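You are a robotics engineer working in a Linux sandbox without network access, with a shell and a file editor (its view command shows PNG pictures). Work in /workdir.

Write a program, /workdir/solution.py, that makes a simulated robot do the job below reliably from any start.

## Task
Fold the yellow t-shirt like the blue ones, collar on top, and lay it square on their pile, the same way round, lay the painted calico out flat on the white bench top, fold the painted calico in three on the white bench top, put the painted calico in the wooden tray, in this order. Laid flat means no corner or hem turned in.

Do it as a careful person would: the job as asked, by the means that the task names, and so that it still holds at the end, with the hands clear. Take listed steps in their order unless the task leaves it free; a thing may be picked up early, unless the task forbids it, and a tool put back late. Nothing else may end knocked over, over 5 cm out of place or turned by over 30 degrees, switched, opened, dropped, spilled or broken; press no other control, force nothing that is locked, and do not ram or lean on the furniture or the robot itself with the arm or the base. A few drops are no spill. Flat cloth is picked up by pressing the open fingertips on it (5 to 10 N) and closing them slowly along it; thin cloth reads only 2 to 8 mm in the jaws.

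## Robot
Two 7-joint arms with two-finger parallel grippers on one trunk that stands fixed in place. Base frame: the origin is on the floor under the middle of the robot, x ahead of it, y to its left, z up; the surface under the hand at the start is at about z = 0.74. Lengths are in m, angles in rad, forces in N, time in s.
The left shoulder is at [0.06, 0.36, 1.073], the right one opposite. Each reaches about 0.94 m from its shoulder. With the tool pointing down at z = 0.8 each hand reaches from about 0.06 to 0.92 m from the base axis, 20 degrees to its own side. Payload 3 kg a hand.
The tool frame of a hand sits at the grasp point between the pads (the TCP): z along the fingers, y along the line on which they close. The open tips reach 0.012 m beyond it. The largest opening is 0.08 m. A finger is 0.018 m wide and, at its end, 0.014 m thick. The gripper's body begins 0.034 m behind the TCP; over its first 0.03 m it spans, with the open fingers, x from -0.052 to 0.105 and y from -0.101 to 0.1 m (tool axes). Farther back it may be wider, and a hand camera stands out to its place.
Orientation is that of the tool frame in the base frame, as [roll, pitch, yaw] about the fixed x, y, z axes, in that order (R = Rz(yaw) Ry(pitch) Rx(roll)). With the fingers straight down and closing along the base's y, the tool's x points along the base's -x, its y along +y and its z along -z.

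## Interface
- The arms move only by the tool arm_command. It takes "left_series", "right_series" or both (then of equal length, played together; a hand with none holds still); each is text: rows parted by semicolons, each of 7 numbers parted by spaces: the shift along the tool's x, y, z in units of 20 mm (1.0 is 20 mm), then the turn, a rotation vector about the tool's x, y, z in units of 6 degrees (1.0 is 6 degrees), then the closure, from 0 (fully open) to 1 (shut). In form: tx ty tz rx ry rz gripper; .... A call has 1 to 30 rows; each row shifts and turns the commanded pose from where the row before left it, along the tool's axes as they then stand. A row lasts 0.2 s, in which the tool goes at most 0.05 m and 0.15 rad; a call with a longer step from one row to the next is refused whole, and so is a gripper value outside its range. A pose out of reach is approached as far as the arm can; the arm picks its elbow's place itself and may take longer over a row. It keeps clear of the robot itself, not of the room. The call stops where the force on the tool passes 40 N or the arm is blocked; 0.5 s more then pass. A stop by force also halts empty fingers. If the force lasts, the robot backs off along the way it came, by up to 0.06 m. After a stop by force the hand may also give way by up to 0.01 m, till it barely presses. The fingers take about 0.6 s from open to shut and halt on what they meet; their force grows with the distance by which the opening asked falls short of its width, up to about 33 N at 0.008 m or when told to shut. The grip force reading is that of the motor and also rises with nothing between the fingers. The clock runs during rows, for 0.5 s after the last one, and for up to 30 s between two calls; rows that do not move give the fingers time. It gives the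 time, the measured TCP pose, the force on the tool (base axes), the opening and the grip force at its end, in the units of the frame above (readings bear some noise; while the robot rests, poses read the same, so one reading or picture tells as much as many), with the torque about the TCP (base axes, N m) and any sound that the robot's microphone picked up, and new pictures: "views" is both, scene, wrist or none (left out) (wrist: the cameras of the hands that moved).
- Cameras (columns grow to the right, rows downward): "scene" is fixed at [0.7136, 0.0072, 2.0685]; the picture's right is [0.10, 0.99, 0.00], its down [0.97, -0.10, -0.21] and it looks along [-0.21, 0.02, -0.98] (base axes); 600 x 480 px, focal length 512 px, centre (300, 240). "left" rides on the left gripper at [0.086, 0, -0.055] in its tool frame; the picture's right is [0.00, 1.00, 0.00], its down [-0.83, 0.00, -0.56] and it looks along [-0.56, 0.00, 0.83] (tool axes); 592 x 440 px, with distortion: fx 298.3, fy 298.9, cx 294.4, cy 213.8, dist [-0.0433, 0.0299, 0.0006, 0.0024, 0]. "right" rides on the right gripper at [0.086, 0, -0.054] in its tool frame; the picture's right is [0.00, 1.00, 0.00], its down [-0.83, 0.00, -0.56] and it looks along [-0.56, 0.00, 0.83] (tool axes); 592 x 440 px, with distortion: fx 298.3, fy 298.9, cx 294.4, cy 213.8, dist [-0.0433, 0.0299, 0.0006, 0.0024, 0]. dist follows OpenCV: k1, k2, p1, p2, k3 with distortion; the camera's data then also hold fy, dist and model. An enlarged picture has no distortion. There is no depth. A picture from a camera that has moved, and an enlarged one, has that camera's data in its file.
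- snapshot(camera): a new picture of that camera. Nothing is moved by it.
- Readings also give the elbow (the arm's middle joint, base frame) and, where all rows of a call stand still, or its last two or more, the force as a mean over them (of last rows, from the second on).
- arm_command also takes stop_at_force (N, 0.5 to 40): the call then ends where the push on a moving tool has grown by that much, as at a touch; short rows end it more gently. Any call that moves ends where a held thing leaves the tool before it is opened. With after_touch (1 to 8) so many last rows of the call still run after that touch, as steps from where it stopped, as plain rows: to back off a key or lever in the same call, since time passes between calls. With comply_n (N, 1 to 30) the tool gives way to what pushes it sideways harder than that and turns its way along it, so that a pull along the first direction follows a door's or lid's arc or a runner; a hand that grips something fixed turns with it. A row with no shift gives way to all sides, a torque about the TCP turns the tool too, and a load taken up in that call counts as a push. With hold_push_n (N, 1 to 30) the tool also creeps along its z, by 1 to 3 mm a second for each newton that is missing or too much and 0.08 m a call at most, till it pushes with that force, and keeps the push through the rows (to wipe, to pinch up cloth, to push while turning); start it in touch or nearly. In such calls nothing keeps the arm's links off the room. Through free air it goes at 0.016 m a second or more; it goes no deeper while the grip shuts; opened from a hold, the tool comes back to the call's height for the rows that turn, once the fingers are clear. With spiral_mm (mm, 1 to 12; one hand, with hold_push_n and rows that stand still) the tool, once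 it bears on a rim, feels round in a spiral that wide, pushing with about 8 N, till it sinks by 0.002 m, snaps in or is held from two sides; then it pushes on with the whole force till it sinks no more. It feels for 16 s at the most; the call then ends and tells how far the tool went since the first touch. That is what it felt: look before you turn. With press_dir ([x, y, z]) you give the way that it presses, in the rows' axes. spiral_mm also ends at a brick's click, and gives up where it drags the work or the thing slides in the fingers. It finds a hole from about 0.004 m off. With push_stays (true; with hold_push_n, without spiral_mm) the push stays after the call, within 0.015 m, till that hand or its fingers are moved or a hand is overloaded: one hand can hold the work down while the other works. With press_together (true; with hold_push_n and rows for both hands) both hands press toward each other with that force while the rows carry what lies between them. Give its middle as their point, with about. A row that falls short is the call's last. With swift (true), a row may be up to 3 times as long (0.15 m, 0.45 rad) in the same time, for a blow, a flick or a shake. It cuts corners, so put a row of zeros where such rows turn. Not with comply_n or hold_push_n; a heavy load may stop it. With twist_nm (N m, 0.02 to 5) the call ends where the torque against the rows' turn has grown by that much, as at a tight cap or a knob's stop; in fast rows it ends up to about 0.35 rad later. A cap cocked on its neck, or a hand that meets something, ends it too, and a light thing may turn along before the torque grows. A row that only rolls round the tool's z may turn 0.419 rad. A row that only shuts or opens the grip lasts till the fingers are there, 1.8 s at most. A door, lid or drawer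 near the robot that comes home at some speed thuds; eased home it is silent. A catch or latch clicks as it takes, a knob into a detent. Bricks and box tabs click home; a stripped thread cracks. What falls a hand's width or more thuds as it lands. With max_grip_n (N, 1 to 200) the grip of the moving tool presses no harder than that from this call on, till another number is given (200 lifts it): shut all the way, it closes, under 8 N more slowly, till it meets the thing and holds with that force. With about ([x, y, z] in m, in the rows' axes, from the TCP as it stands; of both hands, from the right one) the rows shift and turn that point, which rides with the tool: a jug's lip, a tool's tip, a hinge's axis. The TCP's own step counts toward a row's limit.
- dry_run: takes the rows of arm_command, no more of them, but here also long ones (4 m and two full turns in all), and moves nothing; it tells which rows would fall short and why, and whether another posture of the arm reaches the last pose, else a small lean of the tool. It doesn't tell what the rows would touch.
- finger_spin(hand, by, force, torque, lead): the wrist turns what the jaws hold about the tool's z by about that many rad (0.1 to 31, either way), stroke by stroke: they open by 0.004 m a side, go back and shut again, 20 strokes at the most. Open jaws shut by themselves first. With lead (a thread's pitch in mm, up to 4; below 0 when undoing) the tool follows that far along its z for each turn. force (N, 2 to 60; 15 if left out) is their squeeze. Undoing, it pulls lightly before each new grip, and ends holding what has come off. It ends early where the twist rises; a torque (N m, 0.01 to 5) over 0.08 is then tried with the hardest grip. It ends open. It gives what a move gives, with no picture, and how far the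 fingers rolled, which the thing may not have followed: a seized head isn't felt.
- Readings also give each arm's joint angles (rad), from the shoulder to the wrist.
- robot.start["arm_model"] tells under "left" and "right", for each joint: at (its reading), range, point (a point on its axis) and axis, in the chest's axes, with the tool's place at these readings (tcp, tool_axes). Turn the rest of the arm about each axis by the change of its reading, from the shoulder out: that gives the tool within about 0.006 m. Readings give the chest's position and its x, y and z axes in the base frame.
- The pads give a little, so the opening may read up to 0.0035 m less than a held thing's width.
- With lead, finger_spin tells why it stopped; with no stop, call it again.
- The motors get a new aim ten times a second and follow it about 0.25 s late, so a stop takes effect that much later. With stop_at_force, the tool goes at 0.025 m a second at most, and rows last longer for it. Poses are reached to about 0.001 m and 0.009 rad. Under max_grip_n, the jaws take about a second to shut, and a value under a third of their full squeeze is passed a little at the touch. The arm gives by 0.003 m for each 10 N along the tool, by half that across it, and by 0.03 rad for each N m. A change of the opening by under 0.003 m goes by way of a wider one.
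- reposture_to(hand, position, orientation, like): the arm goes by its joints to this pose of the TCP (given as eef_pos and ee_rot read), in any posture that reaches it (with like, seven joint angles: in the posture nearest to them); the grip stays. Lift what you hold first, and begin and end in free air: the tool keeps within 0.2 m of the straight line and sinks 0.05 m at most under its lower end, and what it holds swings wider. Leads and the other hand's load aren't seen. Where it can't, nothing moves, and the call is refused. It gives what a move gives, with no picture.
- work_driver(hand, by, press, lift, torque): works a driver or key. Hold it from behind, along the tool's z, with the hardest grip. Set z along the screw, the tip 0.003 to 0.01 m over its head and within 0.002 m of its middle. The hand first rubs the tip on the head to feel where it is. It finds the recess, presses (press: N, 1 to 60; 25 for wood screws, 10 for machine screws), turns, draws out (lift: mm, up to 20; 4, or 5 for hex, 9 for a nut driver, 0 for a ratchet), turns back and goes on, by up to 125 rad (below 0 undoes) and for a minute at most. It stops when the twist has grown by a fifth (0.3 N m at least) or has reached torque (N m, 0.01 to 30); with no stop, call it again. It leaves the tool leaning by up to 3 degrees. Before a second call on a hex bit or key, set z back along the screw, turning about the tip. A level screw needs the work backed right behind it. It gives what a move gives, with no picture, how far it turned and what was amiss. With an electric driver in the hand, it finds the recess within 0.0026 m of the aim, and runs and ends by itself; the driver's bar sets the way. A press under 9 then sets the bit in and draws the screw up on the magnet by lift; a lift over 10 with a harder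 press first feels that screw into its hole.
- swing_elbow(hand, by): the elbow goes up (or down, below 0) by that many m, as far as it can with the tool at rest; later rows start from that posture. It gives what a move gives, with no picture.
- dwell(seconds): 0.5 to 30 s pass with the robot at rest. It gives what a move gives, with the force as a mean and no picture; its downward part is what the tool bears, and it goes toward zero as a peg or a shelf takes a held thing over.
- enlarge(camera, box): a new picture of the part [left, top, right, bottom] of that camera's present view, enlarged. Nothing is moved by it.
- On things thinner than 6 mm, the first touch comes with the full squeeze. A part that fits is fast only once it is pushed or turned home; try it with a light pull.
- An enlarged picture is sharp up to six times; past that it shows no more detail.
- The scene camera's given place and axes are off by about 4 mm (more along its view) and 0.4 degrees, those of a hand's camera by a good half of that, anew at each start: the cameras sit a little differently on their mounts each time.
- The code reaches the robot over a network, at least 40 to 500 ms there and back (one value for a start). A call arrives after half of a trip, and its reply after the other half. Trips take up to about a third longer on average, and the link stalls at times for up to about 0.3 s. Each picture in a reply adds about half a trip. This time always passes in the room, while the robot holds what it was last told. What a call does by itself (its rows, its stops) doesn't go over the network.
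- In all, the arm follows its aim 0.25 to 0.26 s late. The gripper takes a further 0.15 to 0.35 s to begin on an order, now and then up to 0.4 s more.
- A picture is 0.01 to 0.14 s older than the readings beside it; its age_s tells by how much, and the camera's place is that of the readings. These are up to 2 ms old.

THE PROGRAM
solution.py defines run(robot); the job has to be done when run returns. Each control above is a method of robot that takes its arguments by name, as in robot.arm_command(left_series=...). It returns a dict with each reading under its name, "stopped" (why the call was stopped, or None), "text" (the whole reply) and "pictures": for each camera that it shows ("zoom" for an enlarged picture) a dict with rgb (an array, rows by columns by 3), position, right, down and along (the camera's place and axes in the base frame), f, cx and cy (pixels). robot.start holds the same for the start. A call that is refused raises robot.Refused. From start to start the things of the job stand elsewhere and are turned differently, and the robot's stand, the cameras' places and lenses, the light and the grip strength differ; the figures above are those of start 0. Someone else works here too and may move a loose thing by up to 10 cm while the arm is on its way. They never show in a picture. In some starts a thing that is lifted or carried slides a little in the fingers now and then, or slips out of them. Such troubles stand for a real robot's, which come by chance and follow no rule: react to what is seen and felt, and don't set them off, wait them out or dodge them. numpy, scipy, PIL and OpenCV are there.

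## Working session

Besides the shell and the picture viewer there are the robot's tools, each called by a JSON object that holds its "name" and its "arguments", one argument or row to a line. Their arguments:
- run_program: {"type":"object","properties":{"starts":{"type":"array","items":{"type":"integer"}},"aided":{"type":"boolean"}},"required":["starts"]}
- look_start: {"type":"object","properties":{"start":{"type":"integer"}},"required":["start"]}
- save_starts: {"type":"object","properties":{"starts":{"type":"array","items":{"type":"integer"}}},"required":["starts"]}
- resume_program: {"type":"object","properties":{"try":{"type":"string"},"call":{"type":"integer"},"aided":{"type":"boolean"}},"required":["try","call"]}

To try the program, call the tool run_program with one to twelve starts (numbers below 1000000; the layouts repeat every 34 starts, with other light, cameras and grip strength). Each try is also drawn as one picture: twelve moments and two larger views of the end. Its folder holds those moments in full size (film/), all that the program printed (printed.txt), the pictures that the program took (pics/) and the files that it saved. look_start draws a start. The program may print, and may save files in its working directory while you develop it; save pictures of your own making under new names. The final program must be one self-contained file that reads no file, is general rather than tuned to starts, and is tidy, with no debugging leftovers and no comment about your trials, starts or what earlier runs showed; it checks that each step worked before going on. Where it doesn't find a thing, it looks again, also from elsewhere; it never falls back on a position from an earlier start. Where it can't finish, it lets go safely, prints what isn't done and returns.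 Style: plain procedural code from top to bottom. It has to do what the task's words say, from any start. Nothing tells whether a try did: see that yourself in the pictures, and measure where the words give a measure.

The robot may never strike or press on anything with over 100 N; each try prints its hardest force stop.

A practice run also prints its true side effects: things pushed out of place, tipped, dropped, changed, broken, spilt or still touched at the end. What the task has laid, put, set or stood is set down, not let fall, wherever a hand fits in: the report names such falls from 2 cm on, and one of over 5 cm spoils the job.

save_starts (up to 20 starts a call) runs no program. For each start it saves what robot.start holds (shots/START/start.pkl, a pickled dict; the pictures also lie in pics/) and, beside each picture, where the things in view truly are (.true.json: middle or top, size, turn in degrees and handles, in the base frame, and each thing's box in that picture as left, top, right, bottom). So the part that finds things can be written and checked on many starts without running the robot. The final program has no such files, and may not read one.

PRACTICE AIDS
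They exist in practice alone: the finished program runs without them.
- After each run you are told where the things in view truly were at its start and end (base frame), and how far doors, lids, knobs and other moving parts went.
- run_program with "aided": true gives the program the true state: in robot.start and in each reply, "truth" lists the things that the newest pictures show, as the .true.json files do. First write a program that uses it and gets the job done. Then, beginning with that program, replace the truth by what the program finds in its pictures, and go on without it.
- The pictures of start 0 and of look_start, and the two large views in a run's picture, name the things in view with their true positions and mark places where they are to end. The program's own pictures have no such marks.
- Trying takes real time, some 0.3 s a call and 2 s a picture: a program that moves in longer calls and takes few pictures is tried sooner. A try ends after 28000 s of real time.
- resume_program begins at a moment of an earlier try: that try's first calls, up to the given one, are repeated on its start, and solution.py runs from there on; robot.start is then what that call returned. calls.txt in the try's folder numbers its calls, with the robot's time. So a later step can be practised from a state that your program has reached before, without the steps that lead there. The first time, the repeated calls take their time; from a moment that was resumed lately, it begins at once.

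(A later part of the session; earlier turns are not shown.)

View /tmp/a.png

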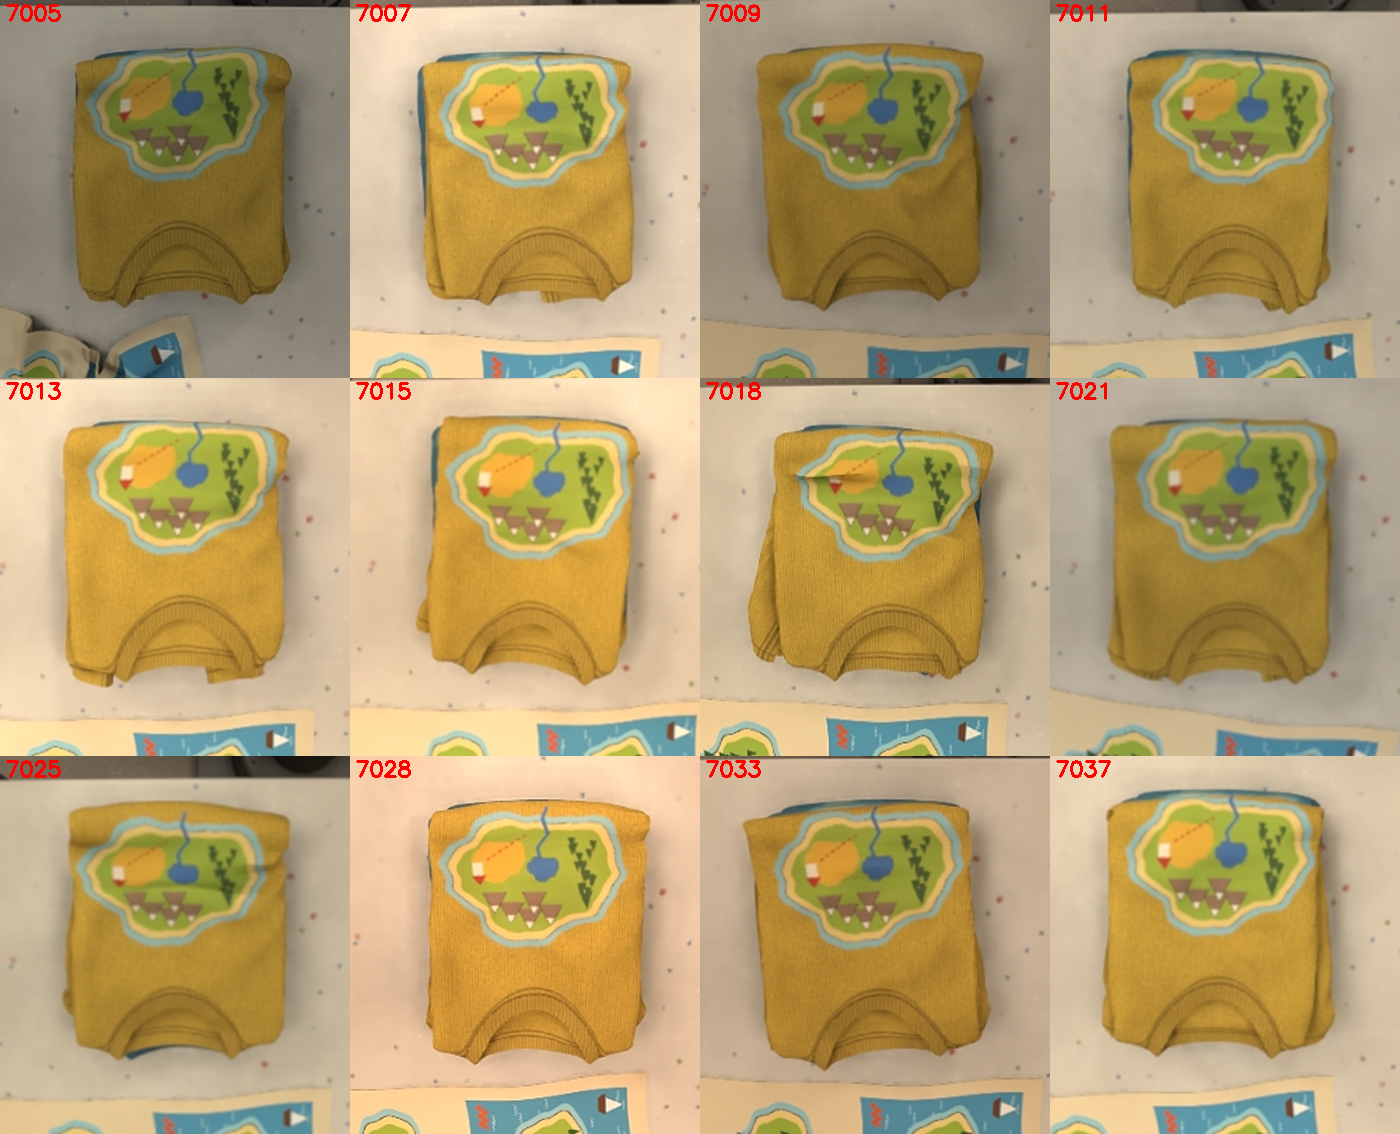

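View /tmp/b.png

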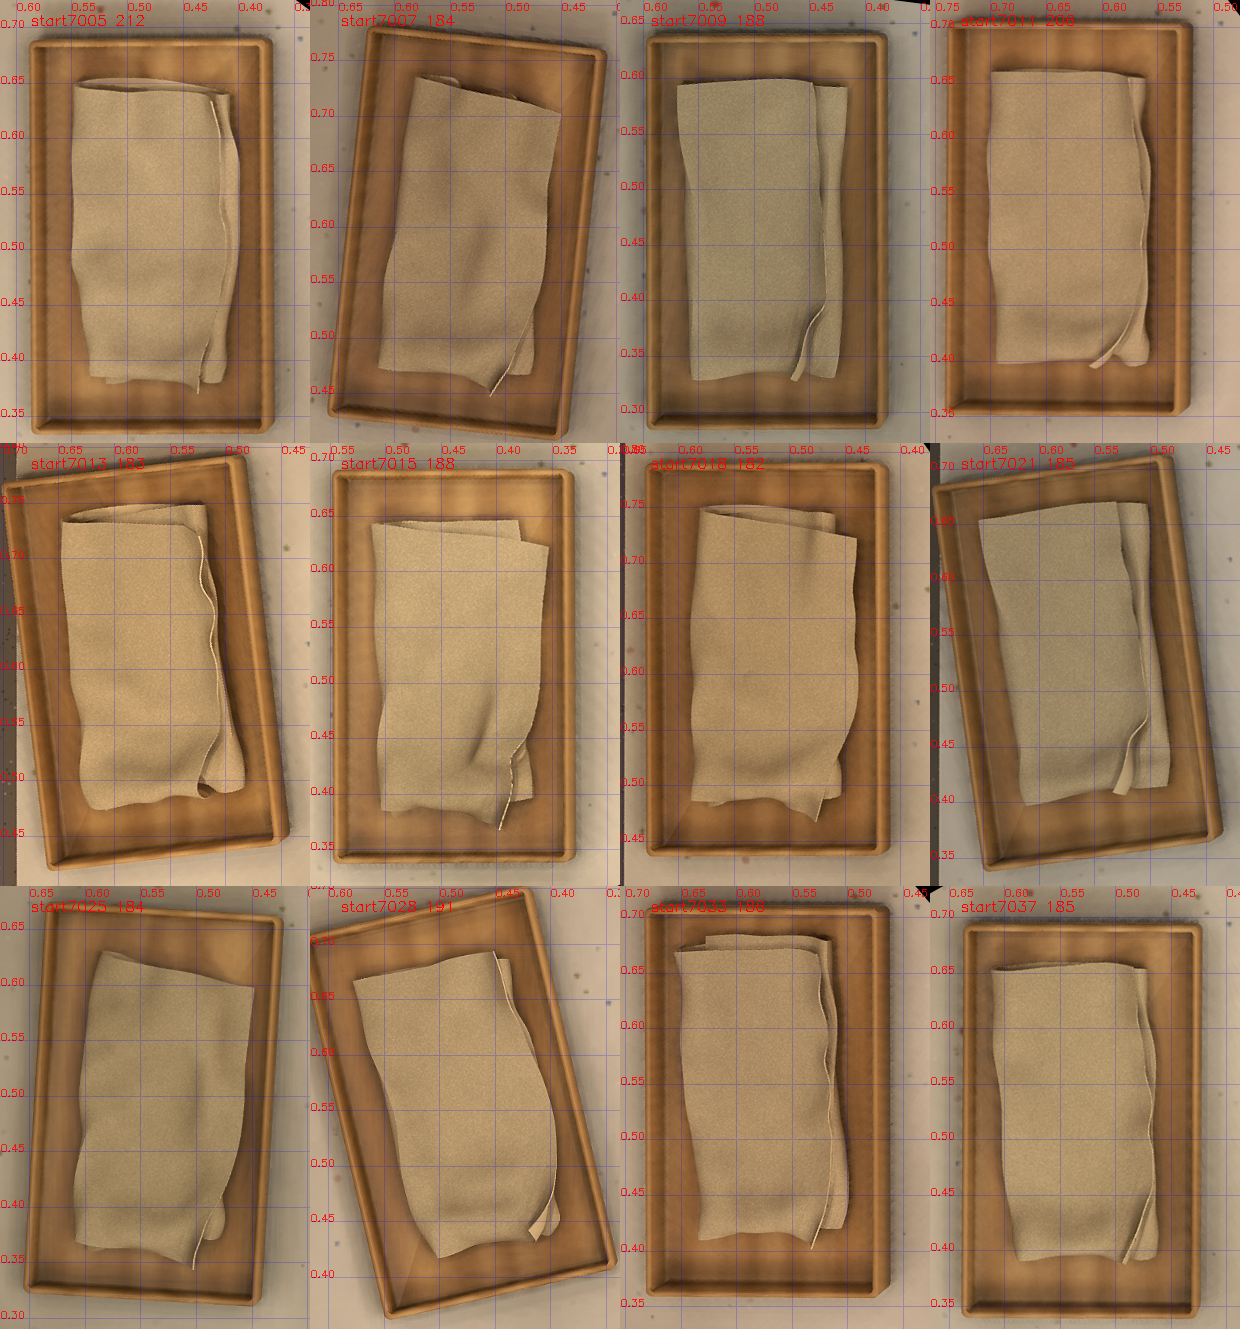

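```bash
cd /workdir && cat dev/mk2.sh && wc dev/final.py && sed -n 1,380p dev/final.py
```

```text
#!/bin/bash
cd /workdir; cat dev/final.py "$@" > solution.py; python3 -m py_compile solution.py; date
 1063  6799 49498 dev/final.py
"""Folds the yellow t-shirt onto the blue pile, then spreads the calico, folds it in three and lays it in the tray.

Every step is look, act, look again. A hand's state is [x, y, z, yaw, lean x, lean y, closure] in m and degrees.
A thing is a dict with its outline's points, its middle, its axes u and v, and its length and width along them.
"""
from contextlib import suppress

import cv2
import numpy as np
from scipy.ndimage import distance_transform_edt, map_coordinates
from scipy.optimize import least_squares
from scipy.spatial.transform import Rotation

TABLE = 0.74
TOUCH = TABLE + 0.0145                  # the TCP's height with the fingertips on cloth
PILE_TOP = TABLE + 0.042
BENCH = (0.17, 1.0, -0.72, 0.84)        # the area that is searched: x from, to, y from, to
CALICO = (0.417, 0.267)                 # its size when flat

HANDS = ('left', 'right')
SIDE = {'left': 1, 'right': -1}
SHOULDER = {h: np.array([0.06, 0.36 * SIDE[h]]) for h in HANDS}
PARK = {h: np.array([0.35, 0.56 * SIDE[h], 1.25]) for h in HANDS}
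ELBOW_UP = [-0.6, -0.62, 0.0, 2.2, 0.0, 1.57, -0.6]     # an arm's joints when it is parked
REACH = 0.79                            # from a shoulder, with the fingers straight down
NEAREST = 0.312                         # the least x at which both hands work side by side
IN_LINE = 0.233                         # the least distance between two hands, one behind the other
X, Y = np.eye(2)

# Pinches across an edge: the inner finger stands `bite` inside it, the outer one `margin` outside.
SHIRT_EDGE = {'bite': 0.028, 'margin': 0.010, 'rows': 2}
SHIRT_FOLD = {'bite': 0.030, 'margin': 0.015, 'rows': 2, 'tilt': 8}
CALICO_EDGE = {'bite': 0.040, 'margin': 0.010, 'rows': 8}
ALL_LAYERS = {'bite': 0.060, 'margin': 0.015, 'rows': 7, 'tilt': 2}

# Strokes of the opening fingers, a row each: the part of the sweep that is done, and the rise.
LOW_STROKE = ((0, 0.0005), (0, 0.001), (0, 0.0015), (0, 0.002), (0.33, 0.003), (0.66, 0.004), (1, 0.008),
              (1.2, 0.025), (1.2, 0.06))
HIGH_STROKE = ((0, 0.0005), (0, 0.003), (0, 0.0055), (0, 0.008), (0.25, 0.008), (0.5, 0.008), (0.75, 0.008),
               (1, 0.01), (1.1, 0.023), (1.1, 0.06))

S = {}                                  # the robot, its last reply, the cameras' corrections, the pile and the tray


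# ---------------------------------------------------------------------------------------------- plane geometry

def unit(degrees):
    return np.array([np.cos(np.radians(degrees)), np.sin(np.radians(degrees))])


def angle(e):
    return np.degrees(np.arctan2(e[1], e[0]))


def perp(e):
    return np.array([-e[1], e[0]])


def turned(p, degrees):
    return p[0] * unit(degrees) + p[1] * perp(unit(degrees))


def farthest(points, direction):
    return points[np.argmax(points @ direction)]


def reach(hand, p):
    return np.linalg.norm(np.asarray(p)[:2] - SHOULDER[hand])


def box_of(points, u):
    """Fits a rectangle to the sides of an area given by its points, starting from the axis u."""
    for _ in range(3):
        axis = u
        uv = np.c_[points @ axis, points @ perp(axis)]
        sides, slopes, weights = [], [], []
        for k in (0, 1):
            across, along = uv[:, k], uv[:, 1 - k]
            first, last = np.percentile(along, [0.5, 99.5])
            cuts = {t: across[np.abs(along - t) < 0.002] for t in first + np.linspace(0.15, 0.85, 21) * (last - first)}
            t = np.array([t for t in cuts if len(cuts[t])])
            i, j = np.triu_indices(len(t), 3)
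            for pick in (np.min, np.max):
                side = np.array([pick(cuts[x]) for x in t])
                wobble = np.std(side - np.polyval(np.polyfit(t, side, 1), t))
                sides.append(np.median(side))
                slopes.append(np.median((side[j] - side[i]) / (t[j] - t[i])) * (1 if k else -1))
                weights.append((np.ptp(t) / (0.001 + wobble)) ** 2)
        u = unit(angle(axis) + np.degrees(np.average(slopes, weights=weights)))
    u0, u1, v0, v1 = sides
    return {'points': points, 'mid': (u0 + u1) / 2 * axis + (v0 + v1) / 2 * perp(axis), 'u': axis, 'v': perp(axis),
            'length': u1 - u0, 'width': v1 - v0}


def long_axis(points, near):
    _, (a, b), turn = cv2.minAreaRect(points.astype('f4'))
    axis = unit(turn + (90 if b > a else 0))
    return axis if axis @ near >= 0 else -axis


def inside(xy, thing, margin):
    d = xy - thing['mid']
    return np.maximum(abs(d @ thing['u']) - thing['length'] / 2, abs(d @ thing['v']) - thing['width'] / 2) < margin


def corner(thing, along_u, along_v):
    return farthest(thing['points'], along_u * thing['u'] + along_v * thing['v'])


def area(points):
    return len(points) * 1e-6


def is_rectangle(thing, length, width, slack):
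    """Whether the thing has about that size, with nothing sticking out of it."""
    return (abs(thing['length'] - length) < slack and abs(thing['width'] - width) < slack
            and inside(thing['points'], thing, slack).all())


# ---------------------------------------------------------------------------------------------- moving the arms

def tool(yaw, lean):
    """The tool's axes: fingers down and closing along y, turned by yaw, their tips then swung toward lean."""
    swing = Rotation.from_rotvec(np.radians([lean[1], -lean[0], 0.0]))
    return (swing * Rotation.from_euler('z', yaw, degrees=True)).as_matrix() @ np.diag([-1.0, 1.0, -1.0])


def yaw_along(direction, near):
    """The yaw next to `near` at which the fingers close along that direction."""
    yaw = angle(direction) - 90
    return yaw + 180 * np.round((near - yaw) / 180)


def closure(opening):
    return float(np.clip(1 - opening / 0.08, 0, 1))


def spot(p, z, yaw=0.0, grip=1.0, lean=(0, 0)):
    return np.r_[p[0], p[1], z, yaw, lean, grip]


def shifted(s, shift, rise=0.0):
    return s + np.r_[shift, rise, 0, 0, 0, 0]


def state(hand):
    axes = Rotation.from_euler('xyz', S['now'][hand + '_ee_rot']).as_matrix()
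    z = axes[:, 2]
    lean = np.degrees(np.arccos(np.clip(-z[2], -1, 1))) * z[:2] / max(np.linalg.norm(z[:2]), 1e-9)
    yaw = -angle((tool(0, lean).T @ axes)[:2, 0])
    q = S['now'][hand + '_joint angles']
    wound = SIDE[hand] * np.degrees(q[6] - q[0] - q[2])
    return np.r_[S['now'][hand + '_eef_pos'], yaw + 360 * np.round((wound - yaw) / 360), lean, S['grip'][hand]]


def gap(hand):
    return S['now'][hand + '_finger_gap']


def holds(hand):
    return S['grip'][hand] > 0.99 and gap(hand) > 0.0008


def series(states):
    axes = [tool(s[3], s[4:6]) for s in states]
    rows = [np.r_[a.T @ (t - s)[:3] / 0.02, np.degrees(Rotation.from_matrix(a.T @ b).as_rotvec()) / 6, t[6]]
            for s, t, a, b in zip(states, states[1:], axes, axes[1:])]
    return '; '.join(' '.join(f'{x:.4f}' for x in row) for row in rows)


def send(paths, **options):
    """Plays one state a row, splitting rows that are too long. Tells whether the hands got to the end."""
    full = {h: np.vstack([state(h), paths[h]]) for h in paths}
    steps = [np.diff(a, axis=0) for a in full.values()]
    need = np.max([np.maximum(np.linalg.norm(d[:, :3], axis=1) / 0.047, np.linalg.norm(d[:, 3:6], axis=1) / 8)
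                   for d in steps], axis=0)
    parts = np.maximum(np.ceil(need), 1)
    t = np.concatenate([[0]] + [i + np.arange(1, n + 1) / n for i, n in enumerate(parts)])
    full = {h: np.column_stack([np.interp(t, np.arange(len(a)), column) for column in a.T]) for h, a in full.items()}
    for i in range(0, len(t) - 1, 30):
        piece = {h: a[i:i + 31] for h, a in full.items()}
        S['now'] = S['robot'].arm_command(**{h + '_series': series(a) for h, a in piece.items()}, **options)
        S['grip'].update({h: a[-1, 6] for h, a in piece.items()})
        short = max(np.linalg.norm((state(h) - a[-1])[:3]) for h, a in piece.items())
        if S['now']['stopped'] or short > 0.015:
            return False
    return True


def plan(at, ways, step=0.045, settle=0):
    """Rows from the states `at` through the waypoints; each way bends round the arm's own shoulder."""
    paths = {h: [] for h in ways}
    for goals in zip(*ways.values()):
        goals = dict(zip(ways, goals))
        n = int(np.ceil(max(max(np.linalg.norm((goals[h] - at[h])[:3]) / step,
                                np.linalg.norm((goals[h] - at[h])[3:6]) / 7.5, 0.1) for h in ways)))
        for h in ways:
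            rows = np.linspace(at[h], goals[h], n + 1)[1:]
            least = np.minimum(0.34, np.linspace(reach(h, at[h]), reach(h, goals[h]), n + 1)[1:, None])
            out = rows[:, :2] - SHOULDER[h]
            rows[:, :2] = SHOULDER[h] + out * np.maximum(1, least / np.linalg.norm(out, axis=1, keepdims=True))
            paths[h] += list(rows)
        at = goals
    return {h: np.array(rows + [rows[-1]] * settle) for h, rows in paths.items()}


def glide(rows, goals):
    """Rows from the last of `rows` on to the goals, starting and stopping gently so that cloth doesn't swing."""
    fine = plan({h: rows[h][-1] for h in goals}, {h: [s] for h, s in goals.items()}, 0.001)
    part = (1 - np.cos(np.pi * np.minimum(np.arange(1, 31) / 27, 1))) / 2
    return {h: way[np.round(part * (len(way) - 1)).astype(int)] for h, way in fine.items()}


def move(ways, step=0.045, settle=0, **options):
    return send(plan({h: state(h) for h in ways}, ways, step, settle), **options)


def above(states):
    """The states raised clear of the bench, in easy reach, with two close hands drawn apart."""
    out = {h: np.r_[s[:2], max(s[2], 0.88), s[3:]] for h, s in states.items()}
    if len(out) == 2:
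        d = (out['left'] - out['right'])[:2]
        for h in out:
            out[h][:2] += SIDE[h] / 2 * (max(0, 0.33 / np.linalg.norm(d) - 1) * d + max(0, 0.13 - d[1]) * Y)
    for h, s in out.items():
        s[:2] = SHOULDER[h] + (s[:2] - SHOULDER[h]) * np.clip(reach(h, s), 0.36, 0.78) / reach(h, s)
    return out


def ready(hand, s, x=0.45):
    """The waypoint between the parking place and the state s."""
    return spot((x, 0.30 * SIDE[hand]), 0.95, 0.7 * s[3], s[6])


def approach(goals):
    """For a far goal a parked arm first reaches straight out, or its shoulder may wind up to the joint's end."""
    over = above(goals)
    first = {h: ready(h, s, 0.45 if reach(h, s) < 0.5 else 0.7) if state(h)[2] > 1.12 else over[h]
             for h, s in goals.items()}
    return move({h: [first[h], over[h], goals[h]] for h in goals}, settle=2)


def park():
    """Takes the hands out of the scene camera's view, together or one by one, and brings the elbows back up.

    An elbow that is left to drift sideways winds the shoulder up to its end in the next moves.
    """
    for hands in (HANDS, ['right'], ['left'], ['right']):
        busy = {h: state(h) for h in hands if np.linalg.norm(state(h)[:3] - PARK[h]) > 0.03}
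        if busy:
            over = above(busy)
            risen = {h: np.r_[s[:2], max(s[2], 0.82), s[3:]] for h, s in busy.items()} if hands == HANDS else over
            move({h: [risen[h], over[h], ready(h, s), np.r_[PARK[h], 0, 0, 0, s[6]]] for h, s in busy.items()})
    for h in HANDS:
        if np.linalg.norm(state(h)[:3] - PARK[h]) > 0.03 or abs(S['now'][h + '_joint angles'][2]) > 0.3:
            with suppress(S['robot'].Refused):
                S['now'] = S['robot'].reposture_to(hand=h, position=PARK[h].tolist(), orientation=[np.pi, 0, np.pi],
                                                   like=ELBOW_UP)


# ---------------------------------------------------------------------------------------------- seeing

def project(pic, points):
    d = np.asarray(points, float) - np.asarray(pic['position'])
    depth = d @ np.asarray(pic['along'])
    x, y = (d @ np.asarray(pic[k]) / np.maximum(depth, 1e-3) for k in ('right', 'down'))
    if pic['camera'] in HANDS:
        k1, k2, p1, p2, k3 = pic['dist']
        x, y = np.clip(x, -2, 2), np.clip(y, -2, 2)
        r2 = x * x + y * y
        s = 1 + r2 * (k1 + r2 * (k2 + r2 * k3))
        x, y = x * s + 2 * p1 * x * y + p2 * (r2 + 2 * x * x), y * s + p1 * (r2 + 2 * y * y) + 2 * p2 * x * y
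    return pic['cx'] + pic['f'] * x, pic['cy'] + pic.get('fy', pic['f']) * y, depth


def snapshot(camera):
    return dict(S['robot'].snapshot(camera=camera)['pictures'][camera], camera=camera)


def enlarged(scene, box):
    u, v, _ = project(scene, [[x, y, TABLE] for x in box[:2] for y in box[2:]])
    height, width = scene['rgb'].shape[:2]
    part = [int(max(0, u.min())), int(max(0, v.min())), int(min(width, u.max())), int(min(height, v.max()))]
    return dict(S['robot'].enlarge(camera='scene', box=part)['pictures']['zoom'], camera='scene')


def hand_survey():
    """The bench as the hand cameras see it from its two ends and from nearer the middle."""
    pics = []
    for y in (0.72, 0.42, 0.16):
        move({h: [spot((0.55, y * SIDE[h]), 1.15, -90 * SIDE[h], 0)] for h in HANDS}, settle=2)
        pics += [snapshot(h) for h in HANDS]
    return pics


def sample(pic, xy, z):
    """The colours at the places xy at height z, as log ratios against the white bench (warmer: the bench near by)."""
    on_hand = pic['camera'] in HANDS
    seen_at = xy if on_hand else xy @ S['warp'][:, :2].T + S['warp'][:, 2]
    u, v, depth = project(pic, np.dstack([seen_at, np.full(xy.shape[:2], z)]))
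    height, width = pic['rgb'].shape[:2]
    above_fingers = 0.62 * height if on_hand else height - 1
    ok = (depth > 0.02) & (u > 1) & (u < width - 1) & (v > 1) & (v < above_fingers)
    rgb = cv2.remap(np.ascontiguousarray(pic['rgb']), (u - 0.5).astype('f4'), (v - 0.5).astype('f4'),
                    cv2.INTER_LINEAR, borderMode=cv2.BORDER_REPLICATE)
    r, g, b = np.log(cv2.GaussianBlur(rgb.astype('f4'), (0, 0), 1.0) + 6).transpose(2, 0, 1)
    red, warm = r - g - S['white'][pic['camera']][0], g - b - S['white'][pic['camera']][1]
    burnt = g > np.log(257)             # where the green is at its limit, any warmth that is left counts in full
    warm = np.where(burnt, (warm > 0.02) * np.maximum(warm, 0.11), warm).astype('f4')
    plain = ok & (np.abs(warm) < 0.06) & (np.abs(red) < 0.1)
    level = np.percentile(g[plain], 75) if plain.sum() > 20 else np.median(g)
    tint = cv2.blur(warm * plain, (201, 201)) / (cv2.blur(plain.astype('f4'), (201, 201)) + 0.02)
    return {'xy': xy, 'ok': ok, 'red': red, 'warm': warm, 'warmer': warm - tint, 'light': g - level,
            'depth': np.where(ok, depth, 9)}


def top_view(pics, box, z=TABLE + 0.002):
    """The box seen from straight above, a pixel to the mm, each place taken from the nearest camera that shows it."""
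    xy = np.dstack(np.meshgrid(np.arange(box[0], box[1], 0.001), np.arange(box[2], box[3], 0.001), indexing='ij'))
    view = sample(pics[0], xy, z)
    for pic in pics[1:]:
        other = sample(pic, xy, z)
        nearer = other['depth'] < view['depth']
        for key in view:
            view[key][nearer] = other[key][nearer]
    return view


def is_yellow(view):
    return view['ok'] & (view['warm'] > 0.44) & (view['red'] > -0.01) & (view['red'] < 0.42 * view['warm'] - 0.023)


def is_blue(view):
    return view['ok'] & (view['red'] < -0.22) & (view['warm'] < -0.08)


def is_wood(view):
    brown = (view['warm'] > 0.22) & (view['red'] > np.maximum(0.13, 0.42 * view['warm']))
    return view['ok'] & brown & (view['light'] > -1.6)


def is_coloured(view):
    return view['ok'] & ((np.abs(view['warmer']) > 0.068) | (np.abs(view['red']) > 0.2)) & (view['light'] > -0.95)


def is_cream(view):
    return (view['warmer'] > 0.08) & (view['warmer'] < 0.26) & (view['light'] > -0.45) & (np.abs(view['red']) < 0.12)


def morph(mask, operation, size):
    return cv2.morphologyEx(mask.astype('u1'), operation, np.ones((size, size))) > 0


def blob(mask, opening, weight=None):
    """The largest part of a mask, or that with the most weight, its holes filled."""
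    opened, empty = morph(mask, cv2.MORPH_OPEN, opening).astype('u1'), np.zeros(mask.shape, 'u1')
    outlines = cv2.findContours(opened, cv2.RETR_EXTERNAL, cv2.CHAIN_APPROX_NONE)[0]
    parts = [cv2.drawContours(empty.copy(), [o], -1, 1, -1) > 0 for o in outlines if cv2.contourArea(o) > 1000]
    return max(parts, key=lambda part: (part if weight is None else weight[part]).sum(), default=empty > 0)


def hull(mask):
    filled = mask.astype('u1')
    if mask.any():
        cv2.fillConvexPoly(filled, cv2.convexHull(cv2.findNonZero(filled)), 1)
    return filled > 0


def block_points(pics, box, test, top, opening):
    """The footprint of the largest dark block of a colour: what its outlines at its foot and at its top share."""
    shared = True
    for z in (TABLE + 0.004, top):
        view = top_view(pics, box, z)
        shared = shared & hull(blob(test(view), opening, -view['light'] * test(view)))
    return view['xy'][shared]


def pile_points(pics, box):
    return block_points(pics, box, is_blue, PILE_TOP - 0.004, 7)
```

```bash
cd /workdir && sed -n 380,740p dev/final.py
```

```text
def tray_points(pics, box):
    return block_points(pics, box, is_wood, TABLE + 0.025, 9)


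def shirt_points(pics, box):
    view = top_view(pics, box)
    return view['xy'][blob(is_yellow(view), 7)]


def packet_points(pics, box, base=TABLE):
    """The folded shirt, together with its print, which reaches round the fold."""
    view = top_view(pics, box, base + 0.008)
    warm = morph(view['ok'] & (view['warm'] > 0.35), cv2.MORPH_CLOSE, 15)
    return view['xy'][hull(blob(warm, 7, is_yellow(view)))]


def laid_packet_points(pics, box):
    return packet_points(pics, box, PILE_TOP)


def calico_points(pics, box):
    view = top_view(pics, box)
    shirt = blob(is_yellow(view), 7)
    mask = is_coloured(view) & ~inside(view['xy'], S['pile'], 0.02) & ~inside(view['xy'], S['tray'], 0.008)
    if shirt.sum() > 15000:
        mask &= ~morph(shirt, cv2.MORPH_DILATE, 13)
    mask = morph(morph(mask, cv2.MORPH_OPEN, 3), cv2.MORPH_CLOSE, 5)
    return view['xy'][blob(blob(mask, 1, is_cream(view)), 9)]


def stowed_calico_points(pics, box):
    view = top_view(pics, box, TABLE + 0.012)
    mask = is_coloured(view) & ~is_wood(view) & inside(view['xy'], S['tray'], 0.06)
    return view['xy'][blob(mask, 15, inside(view['xy'], S['tray'], 0))]


def around(points, margin):
    (x0, y0), (x1, y1) = points.min(0) - margin, points.max(0) + margin
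    return x0, x1, y0, y1


def look(points_of, name, least=0.02):
    """The points that a thing covers: from the scene camera, at a second go, else from the hand cameras."""
    park()
    for _ in range(2):
        scene = snapshot('scene')
        points = points_of([scene], BENCH)
        if area(points) > least:
            for _ in range(2):
                box = around(points, 0.07)
                closer = points_of([enlarged(scene, box)], box)
                if area(closer) < 1.2 * area(points):
                    return closer if area(closer) > 0.8 * area(points) else points
                points = closer
            return points
    points = points_of(hand_survey(), BENCH)
    park()
    if area(points) < least:
        raise RuntimeError(f'{name} is nowhere to be seen')
    return points


def look_down_on(points_of, name):
    """A thing on the pile's place, from the right hand's camera: the parked arm may hide it from the scene camera."""
    points = look(points_of, name)
    move({'right': [spot(points.mean(0) + 0.035 * X, 1.08, 0, 0, (-18, 0))]}, settle=2)
    closer = points_of([snapshot('right')], around(points, 0.09))
    park()
    return box_of(closer if area(closer) > 0.85 * area(points) else points, X)


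def look_at_tray():
    points = look(tray_points, 'the tray', 0.06)
    return box_of(points, long_axis(points, X))


def follow(key, points_of, least):
    """Takes over the new place of the pile or the tray if a picture shows the whole of it a little way off."""
    old, points = S[key], points_of([snapshot('scene')], BENCH)
    if area(points) > 0.8 * area(old['points']):
        new = box_of(points, old['u'])
        same_size = max(abs(new[k] - old[k]) for k in ('length', 'width')) < least
        if same_size and least < np.linalg.norm(new['mid'] - old['mid']) < 0.13:
            S[key] = new


def edge_shift(pic, p, normal, z):
    """How far beyond p a hand camera shows the step from warm cloth to white bench; None if it shows none there."""
    out, side = np.arange(-0.042, 0.036, 0.001), np.arange(-0.009, 0.0095, 0.001)
    view = sample(pic, p + out[:, None, None] * normal + side[None, :, None] * perp(normal), z)
    warm, red = np.median(view['warm'], axis=1), np.median(view['red'], axis=1)
    drops = np.zeros(len(out))
    for i in range(6, len(out) - 9):
        drop, beyond = warm[i - 5:i].mean() - warm[i:i + 5].mean(), slice(i + 3, i + 9)
        if -0.12 < warm[beyond].min() and warm[beyond].max() < 0.13 + 0.6 * drop and abs(red[beyond]).max() < 0.25:
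            drops[i] = drop
    return out[np.argmax(drops)] - 0.0005 if drops.max() > 0.055 and view['ok'].mean() > 0.9 else None


def calibrate_cameras():
    """Takes each camera's white from the bench, and fits the scene camera's view of the shirt to the hand cameras'."""
    box = (0.19, 0.88, -0.28, 0.56)
    move({h: [spot((0.45, 0.22 * SIDE[h]), 1.08, 0, 0)] for h in HANDS}, settle=2)
    hand_pics = [snapshot(h) for h in HANDS]
    park()
    scene = enlarged(snapshot('scene'), box)
    for pic in hand_pics + [scene]:
        for cast in (0.3, 0.08):
            view = top_view([pic], (0.33, 0.85, -0.25, 0.45))
            plain = view['ok'] & (np.abs(view['warm']) < cast) & (np.abs(view['red']) < cast)
            if plain.sum() > 2000:
                plain &= view['light'] > np.percentile(view['light'][plain], 90) - 0.3
                S['white'][pic['camera']] += [np.median(view[k][plain]) for k in ('red', 'warm')]

    rim = []
    for view in (top_view([pic], box) for pic in hand_pics):
        shirt = blob(is_yellow(view), 7)
        seen = cv2.erode(view['ok'].astype('u1'), np.ones((9, 9)), borderValue=0) > 0
        rim += list(view['xy'][shirt & ~morph(shirt, cv2.MORPH_ERODE, 3) & seen][::3])
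    view = top_view([scene], box)
    shirt = blob(is_yellow(view), 7)
    if len(rim) < 50 or not shirt.any():
        return
    rim, mid = np.array(rim), view['xy'][shirt].mean(0)
    distance = np.where(shirt, 1 - distance_transform_edt(shirt), distance_transform_edt(~shirt))

    def warp(p):
        linear = np.array([[1 + p[2], -p[3]], [p[3], 1 + p[2]]])
        return np.c_[linear, mid - linear @ mid + p[:2]]

    def misfit(p):
        pixels = (rim @ warp(p)[:, :2].T + warp(p)[:, 2] - [box[0], box[2]]) * 1000
        d = map_coordinates(distance, pixels.T, order=1, mode='nearest') - p[4]
        return np.r_[np.sign(d) * np.sqrt(np.log1p((d / 3) ** 2) * 60 / len(d)), p[2] / 0.003, p[3] / 0.005, p[4]]

    fit = least_squares(misfit, np.zeros(5), x_scale=[0.001, 0.001, 0.003, 0.003, 1]).x
    if np.linalg.norm(fit[:2]) < 0.03:
        S['warp'] = warp(fit)


# ---------------------------------------------------------------------------------------------- handling cloth

def touch_down(goals, thick):
    """Lowers the hands to just above the cloth. Returns the still rows in which they then press, or None."""
    move({h: [s] for h, s in goals.items()}, step=0.02, stop_at_force=8)
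    if any(np.linalg.norm((state(h) - s)[:3]) > 0.01 for h, s in goals.items()):
        return None
    return {h: [state(h)] * (7 + int(thick / 0.003)) for h in goals}


def press_along(at, places, thick, opening):
    """Presses the fingertips on the cloth (at: hand -> place, yaw) and takes them through places (hand -> the like).

    Tells whether the hands got down onto the cloth.
    """
    goals = {h: spot(p, TOUCH + thick + 0.002, yaw, closure(opening)) for h, (p, yaw) in at.items()}
    rows = approach({h: shifted(s, (0, 0), 0.04) for h, s in goals.items()}) and touch_down(goals, thick)
    if rows:
        send({h: np.array(rows[h] + [np.r_[p, rows[h][0][2], yaw, rows[h][0][4:]] for p, yaw in places[h]])
              for h in at}, hold_push_n=4)
    return bool(rows)


def slide(at, pivot, legs, thick=0.004, opening=0.06):
    """Slides the cloth over the bench; each leg gives the pivot's shift and the turn, counted from the start."""
    marks = np.array([[0, 0, 0]] + [np.r_[shift, turn] for shift, turn in legs], float)
    radius = max(np.linalg.norm(p - pivot) for p, _ in at.values())
    steps = []
    for a, b in zip(marks, marks[1:]):
        way, turn = np.linalg.norm((b - a)[:2]), abs(b - a)[2]
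        rows = int(np.ceil(max((way + radius * np.radians(turn)) / 0.018, turn / 7.5, 2)))
        steps += list(np.linspace(a, b, rows + 1)[1:])
    places = {h: [(pivot + s[:2] + turned(p - pivot, s[2]), yaw + s[2]) for s in steps] for h, (p, yaw) in at.items()}
    return press_along(at, places, thick, opening)


def let_go(ahead, sweep=0.025, stroke=LOW_STROKE):
    """Opens the fingers and brushes the part that they held down flat, toward `ahead`, before they rise."""
    send({h: np.array([shifted(np.r_[state(h)[:6], closure(0.03)], d * sweep * part, rise) for part, rise in stroke])
          for h, d in ahead.items()})


def pinch(at, wary, bite, margin, rows, tilt=0, thick=0.0, least_gap=0.0):
    """Pinches the cloth across its edge (at: hand -> point on the edge, outward normal, yaw to keep near).

    The hand cameras correct the points. If they show the edge gone, a wary pinch is given up for a new look.
    A pinch that has missed the cloth, or some of its layers (least_gap), is let go again.
    """
    grip = closure(bite + margin)
    goals = {h: spot(p + n * (margin - bite) / 2, TOUCH + thick + 0.003, yaw_along(n, yaw), grip, -tilt * n)
             for h, (p, n, yaw) in at.items()}
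    if not approach({h: shifted(s, (0, 0), 0.047) for h, s in goals.items()}):
        return False
    seen = {h: edge_shift(snapshot(h), p, n, TABLE + 0.002 + thick / 3) for h, (p, n, _) in at.items()}
    shifts = {h: d for h, d in seen.items() if d is not None and abs(d) < 0.018}
    if wary and not shifts:
        return False
    still = touch_down({h: shifted(s, shifts.get(h, 0) * at[h][1]) for h, s in goals.items()}, thick)
    if not still:
        return False
    shut = {h: np.r_[still[h][0][:6], 1] for h in at}
    if not send({h: np.vstack([still[h], np.linspace(still[h][0], shut[h], rows + 1)[1:]]) for h in at}, hold_push_n=7):
        send({h: np.array([state(h)] * 2) for h in at})
    if all(holds(h) and gap(h) > least_gap for h in at):
        return True
    let_go({h: n for h, (_, n, _) in at.items()}, sweep=0.015)
    return False


def carry(legs):
    """Plays legs of rows with cloth in the fingers and tells whether it got there.

    Where a hand loses it or is stopped, a last leg that is well along is finished; else the cloth is taken back.
    """
    trail = {h: [shifted(state(h), (0, 0), 0.003)] for h in legs[0]}
    for leg in legs:
        if send(leg) and all(holds(h) for h in leg):
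            trail = {h: trail[h] + list(leg[h]) for h in leg}
            continue
        off = sum(np.linalg.norm((leg[h] - state(h))[:, :3], axis=1) for h in leg)
        row = int(np.argmin(off))
        if leg is legs[-1] and row > 0.55 * len(off):
            send({h: leg[h][row:] for h in leg})
            return True
        send({h: np.array(trail[h] + list(leg[h][:row]))[::-1] for h in leg})
        return False
    return True


def fold_over(at, normal, flaps, land, sweep=0.025, stroke=LOW_STROKE, rows=14):
    """Turns pinched edges over a crease that lies `flaps` (hand -> distance) behind the fingers, and lets go."""
    arcs, ahead = {}, {}
    between = np.mean([state(h)[:2] for h in at], axis=0)
    for h, (_, n, _) in at.items():
        s = state(h)
        ahead[h] = n - 2 * (n @ normal) * normal
        turn = yaw_along(ahead[h], s[3]) - s[3]
        end = s[:2] - 2 * flaps[h] * normal
        lean = np.interp(reach(h, end), [0.68, 0.82], [0, 12]) * (end - SHOULDER[h]) / reach(h, end)
        wrists_apart = 4 * (between - s[:2]) / max(np.linalg.norm(between - s[:2]), 0.01)
        t = np.linspace(0, 1, rows + 1)[1:]
        heights = s[2] + 0.002 + (TOUCH + land - s[2]) * t + 0.58 * flaps[h] * np.sin(np.pi * t)
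        arcs[h] = np.array([spot(s[:2] + (end - s[:2]) * part, z, s[3] + turn * part, 1,
                                 lean * part + wrists_apart * min(1, 5 * part))
                            for part, z in zip((1 - np.cos(np.pi * t)) / 2, heights)])
    if carry([arcs]):
        let_go(ahead, sweep, stroke)
    else:
        let_go({h: n for h, (_, n, _) in at.items()})


def peel(hands, normal, length, ahead=0.7, lean=0):
    """Rows that lift a pinched end, while moving that part of the length ahead, till the cloth hangs free."""
    at = {h: state(h) for h in hands}
    return {h: np.array([spot(s[:2] - normal * length * min(ahead, ahead * 1.15 * t), s[2] + (length + 0.06) * t, s[3],
                              1, normal * lean * min(1, 1.6 * t)) for t in np.linspace(0, 1, 15)[1:]])
            for h, s in at.items()}


# ---------------------------------------------------------------------------------------------- the shirt

def look_at_shirt():
    """The shirt, with the axes and the size of its body's lower part and the middle of its hem."""
    points, u = look(shirt_points, 'the yellow shirt'), X
    for _ in range(4):
        body = box_of(points[points @ u < (points @ u).min() + 0.22], u)
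        u = body['u']
    return dict(body, points=points, hem=body['mid'] - body['length'] / 2 * u)


def hem_line():
    """The x at which the hem is both on the bench, like the pile, and near enough for the far end to be reached."""
    return max(NEAREST, S['pile']['mid'][0] - 0.135)


def sticking_out(shirt, side, crease):
    """Pinches for the hem corner and the sleeve on that side, if they lie beyond the crease."""
    u, out = shirt['u'], side * shirt['v']
    upper = shirt['points'][(shirt['points'] - shirt['hem']) @ u > 0.22]
    cuff = 0.85 * out - 0.53 * u
    at = {'right': (corner(shirt, -1, side) + 0.022 * u, out, 0),
          'left': (farthest(upper, out) - 0.022 * side * perp(-cuff), cuff, 0)}
    return {h: at[h] for h, slack in (('right', 0.04), ('left', 0.022)) if at[h][0] @ out - crease > slack}


def fold_side_in(at, out, crease):
    fold_over(at, out, {h: max(0.03, at[h][0] @ out - crease - SHIRT_EDGE['bite']) for h in at}, 0.0065)


def fold_left_side(shirt, half, keep):
    """Folds the left side in to `keep` from the middle. The shirt is first slid to where the right hand gets at it."""
    for attempt in range(6):
        u, v = shirt['u'], shirt['v']
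        hem = shirt['hem'] + (half - shirt['width'] / 2) * v
        crease = hem @ v + keep
        at = sticking_out(shirt, 1, crease)
        if not at:
            return shirt
        push = (hem_line() - hem[0]) * X * (hem[0] < NEAREST - 0.02)
        beyond = reach('right', hem + 0.022 * u + half * v + push) - REACH
        if attempt < 3 and (push.any() or beyond > 0.005):
            turn = np.degrees((beyond + 0.005) / 0.35) if beyond > 0 else 0
            slide({'right': (hem + 0.1 * u, 0), 'left': (hem + 0.37 * u, 0)}, hem + 0.37 * u, [(push, turn)])
        elif pinch(at, attempt < 2, **SHIRT_EDGE):
            fold_side_in(at, v, crease)
        shirt = look_at_shirt()
    raise RuntimeError('its left side stays open')


def fold_right_side(shirt, sleeve, keep):
    """Draws the shirt away from the pile till its right sleeve lies free, then folds that side in."""
    for attempt in range(7):
        u, v = shirt['u'], shirt['v']
        hem = shirt['hem'] + (shirt['width'] / 2 - keep) * v
        crease = keep - hem @ v
        at = sticking_out(shirt, -1, crease)
        if not at:
            return
        covered = len(at) == 2 and (hem - farthest(shirt['points'], -v)) @ v < sleeve - 0.015
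        if attempt == 0 or attempt < 3 and covered:
            shift = (hem_line() - hem[0]) * X + (0.035 if attempt else 0.06) * Y
            on_body = {'right': (hem + 0.09 * u - 0.02 * v, 0), 'left': (hem + 0.37 * u - 0.06 * v, 0)}
            slide(on_body, hem, [(shift, -angle(u))])
        elif pinch(at, attempt < 2, **SHIRT_EDGE):
            fold_side_in(at, -v, crease)
        shirt = look_at_shirt()
    raise RuntimeError('its right side stays open')


def end_pinches(cloth, end):
    """Pinches for both hands, back to back, at the near (-1) or far (1) end of the folded shirt."""
    n = end * cloth['u']
    return {h: (cloth['mid'] + n * cloth['length'] / 2 + SIDE[h] * 0.068 * cloth['v'], n, -90 * SIDE[h]) for h in HANDS}


def fold_hem_to_collar(lane):
    """Brings the strip into the lane and folds it in half. Returns the packet and the strip's length."""
    length = 0
    for attempt in range(7):
        strip = box_of(look(shirt_points, 'the yellow shirt'), X)
        mid, u = strip['mid'], strip['u']
        length = max(length, np.ptp(strip['points'] @ u))
        if strip['length'] < 0.65 * length:
            return strip, length
        shift = np.array([hem_line() + strip['length'] / 2, lane]) - mid
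        if attempt < 3 and (np.abs(shift).max() > 0.015 or abs(angle(u)) > 5):
            slide({h: (mid + SIDE[h] * 0.14 * u, 0) for h in HANDS}, mid, [(shift, -angle(u))], thick=0.006)
            continue
        at = end_pinches(strip, -1)
        if pinch(at, attempt < 2, thick=0.004, **SHIRT_EDGE):
            # The hem goes a little past the collar, as the pinch that lifts the packet draws it back.
            flap = length / 2 + 0.006 - SHIRT_EDGE['bite']
            fold_over(at, -u, {h: flap for h in at}, 0.016, rows=18)
    raise RuntimeError('its hem could not be folded up')


def look_at_packet(length):
    packet = box_of(look(packet_points, 'the yellow shirt'), X)
    if not is_rectangle(packet, length / 2, S['pile']['width'], 0.045):
```

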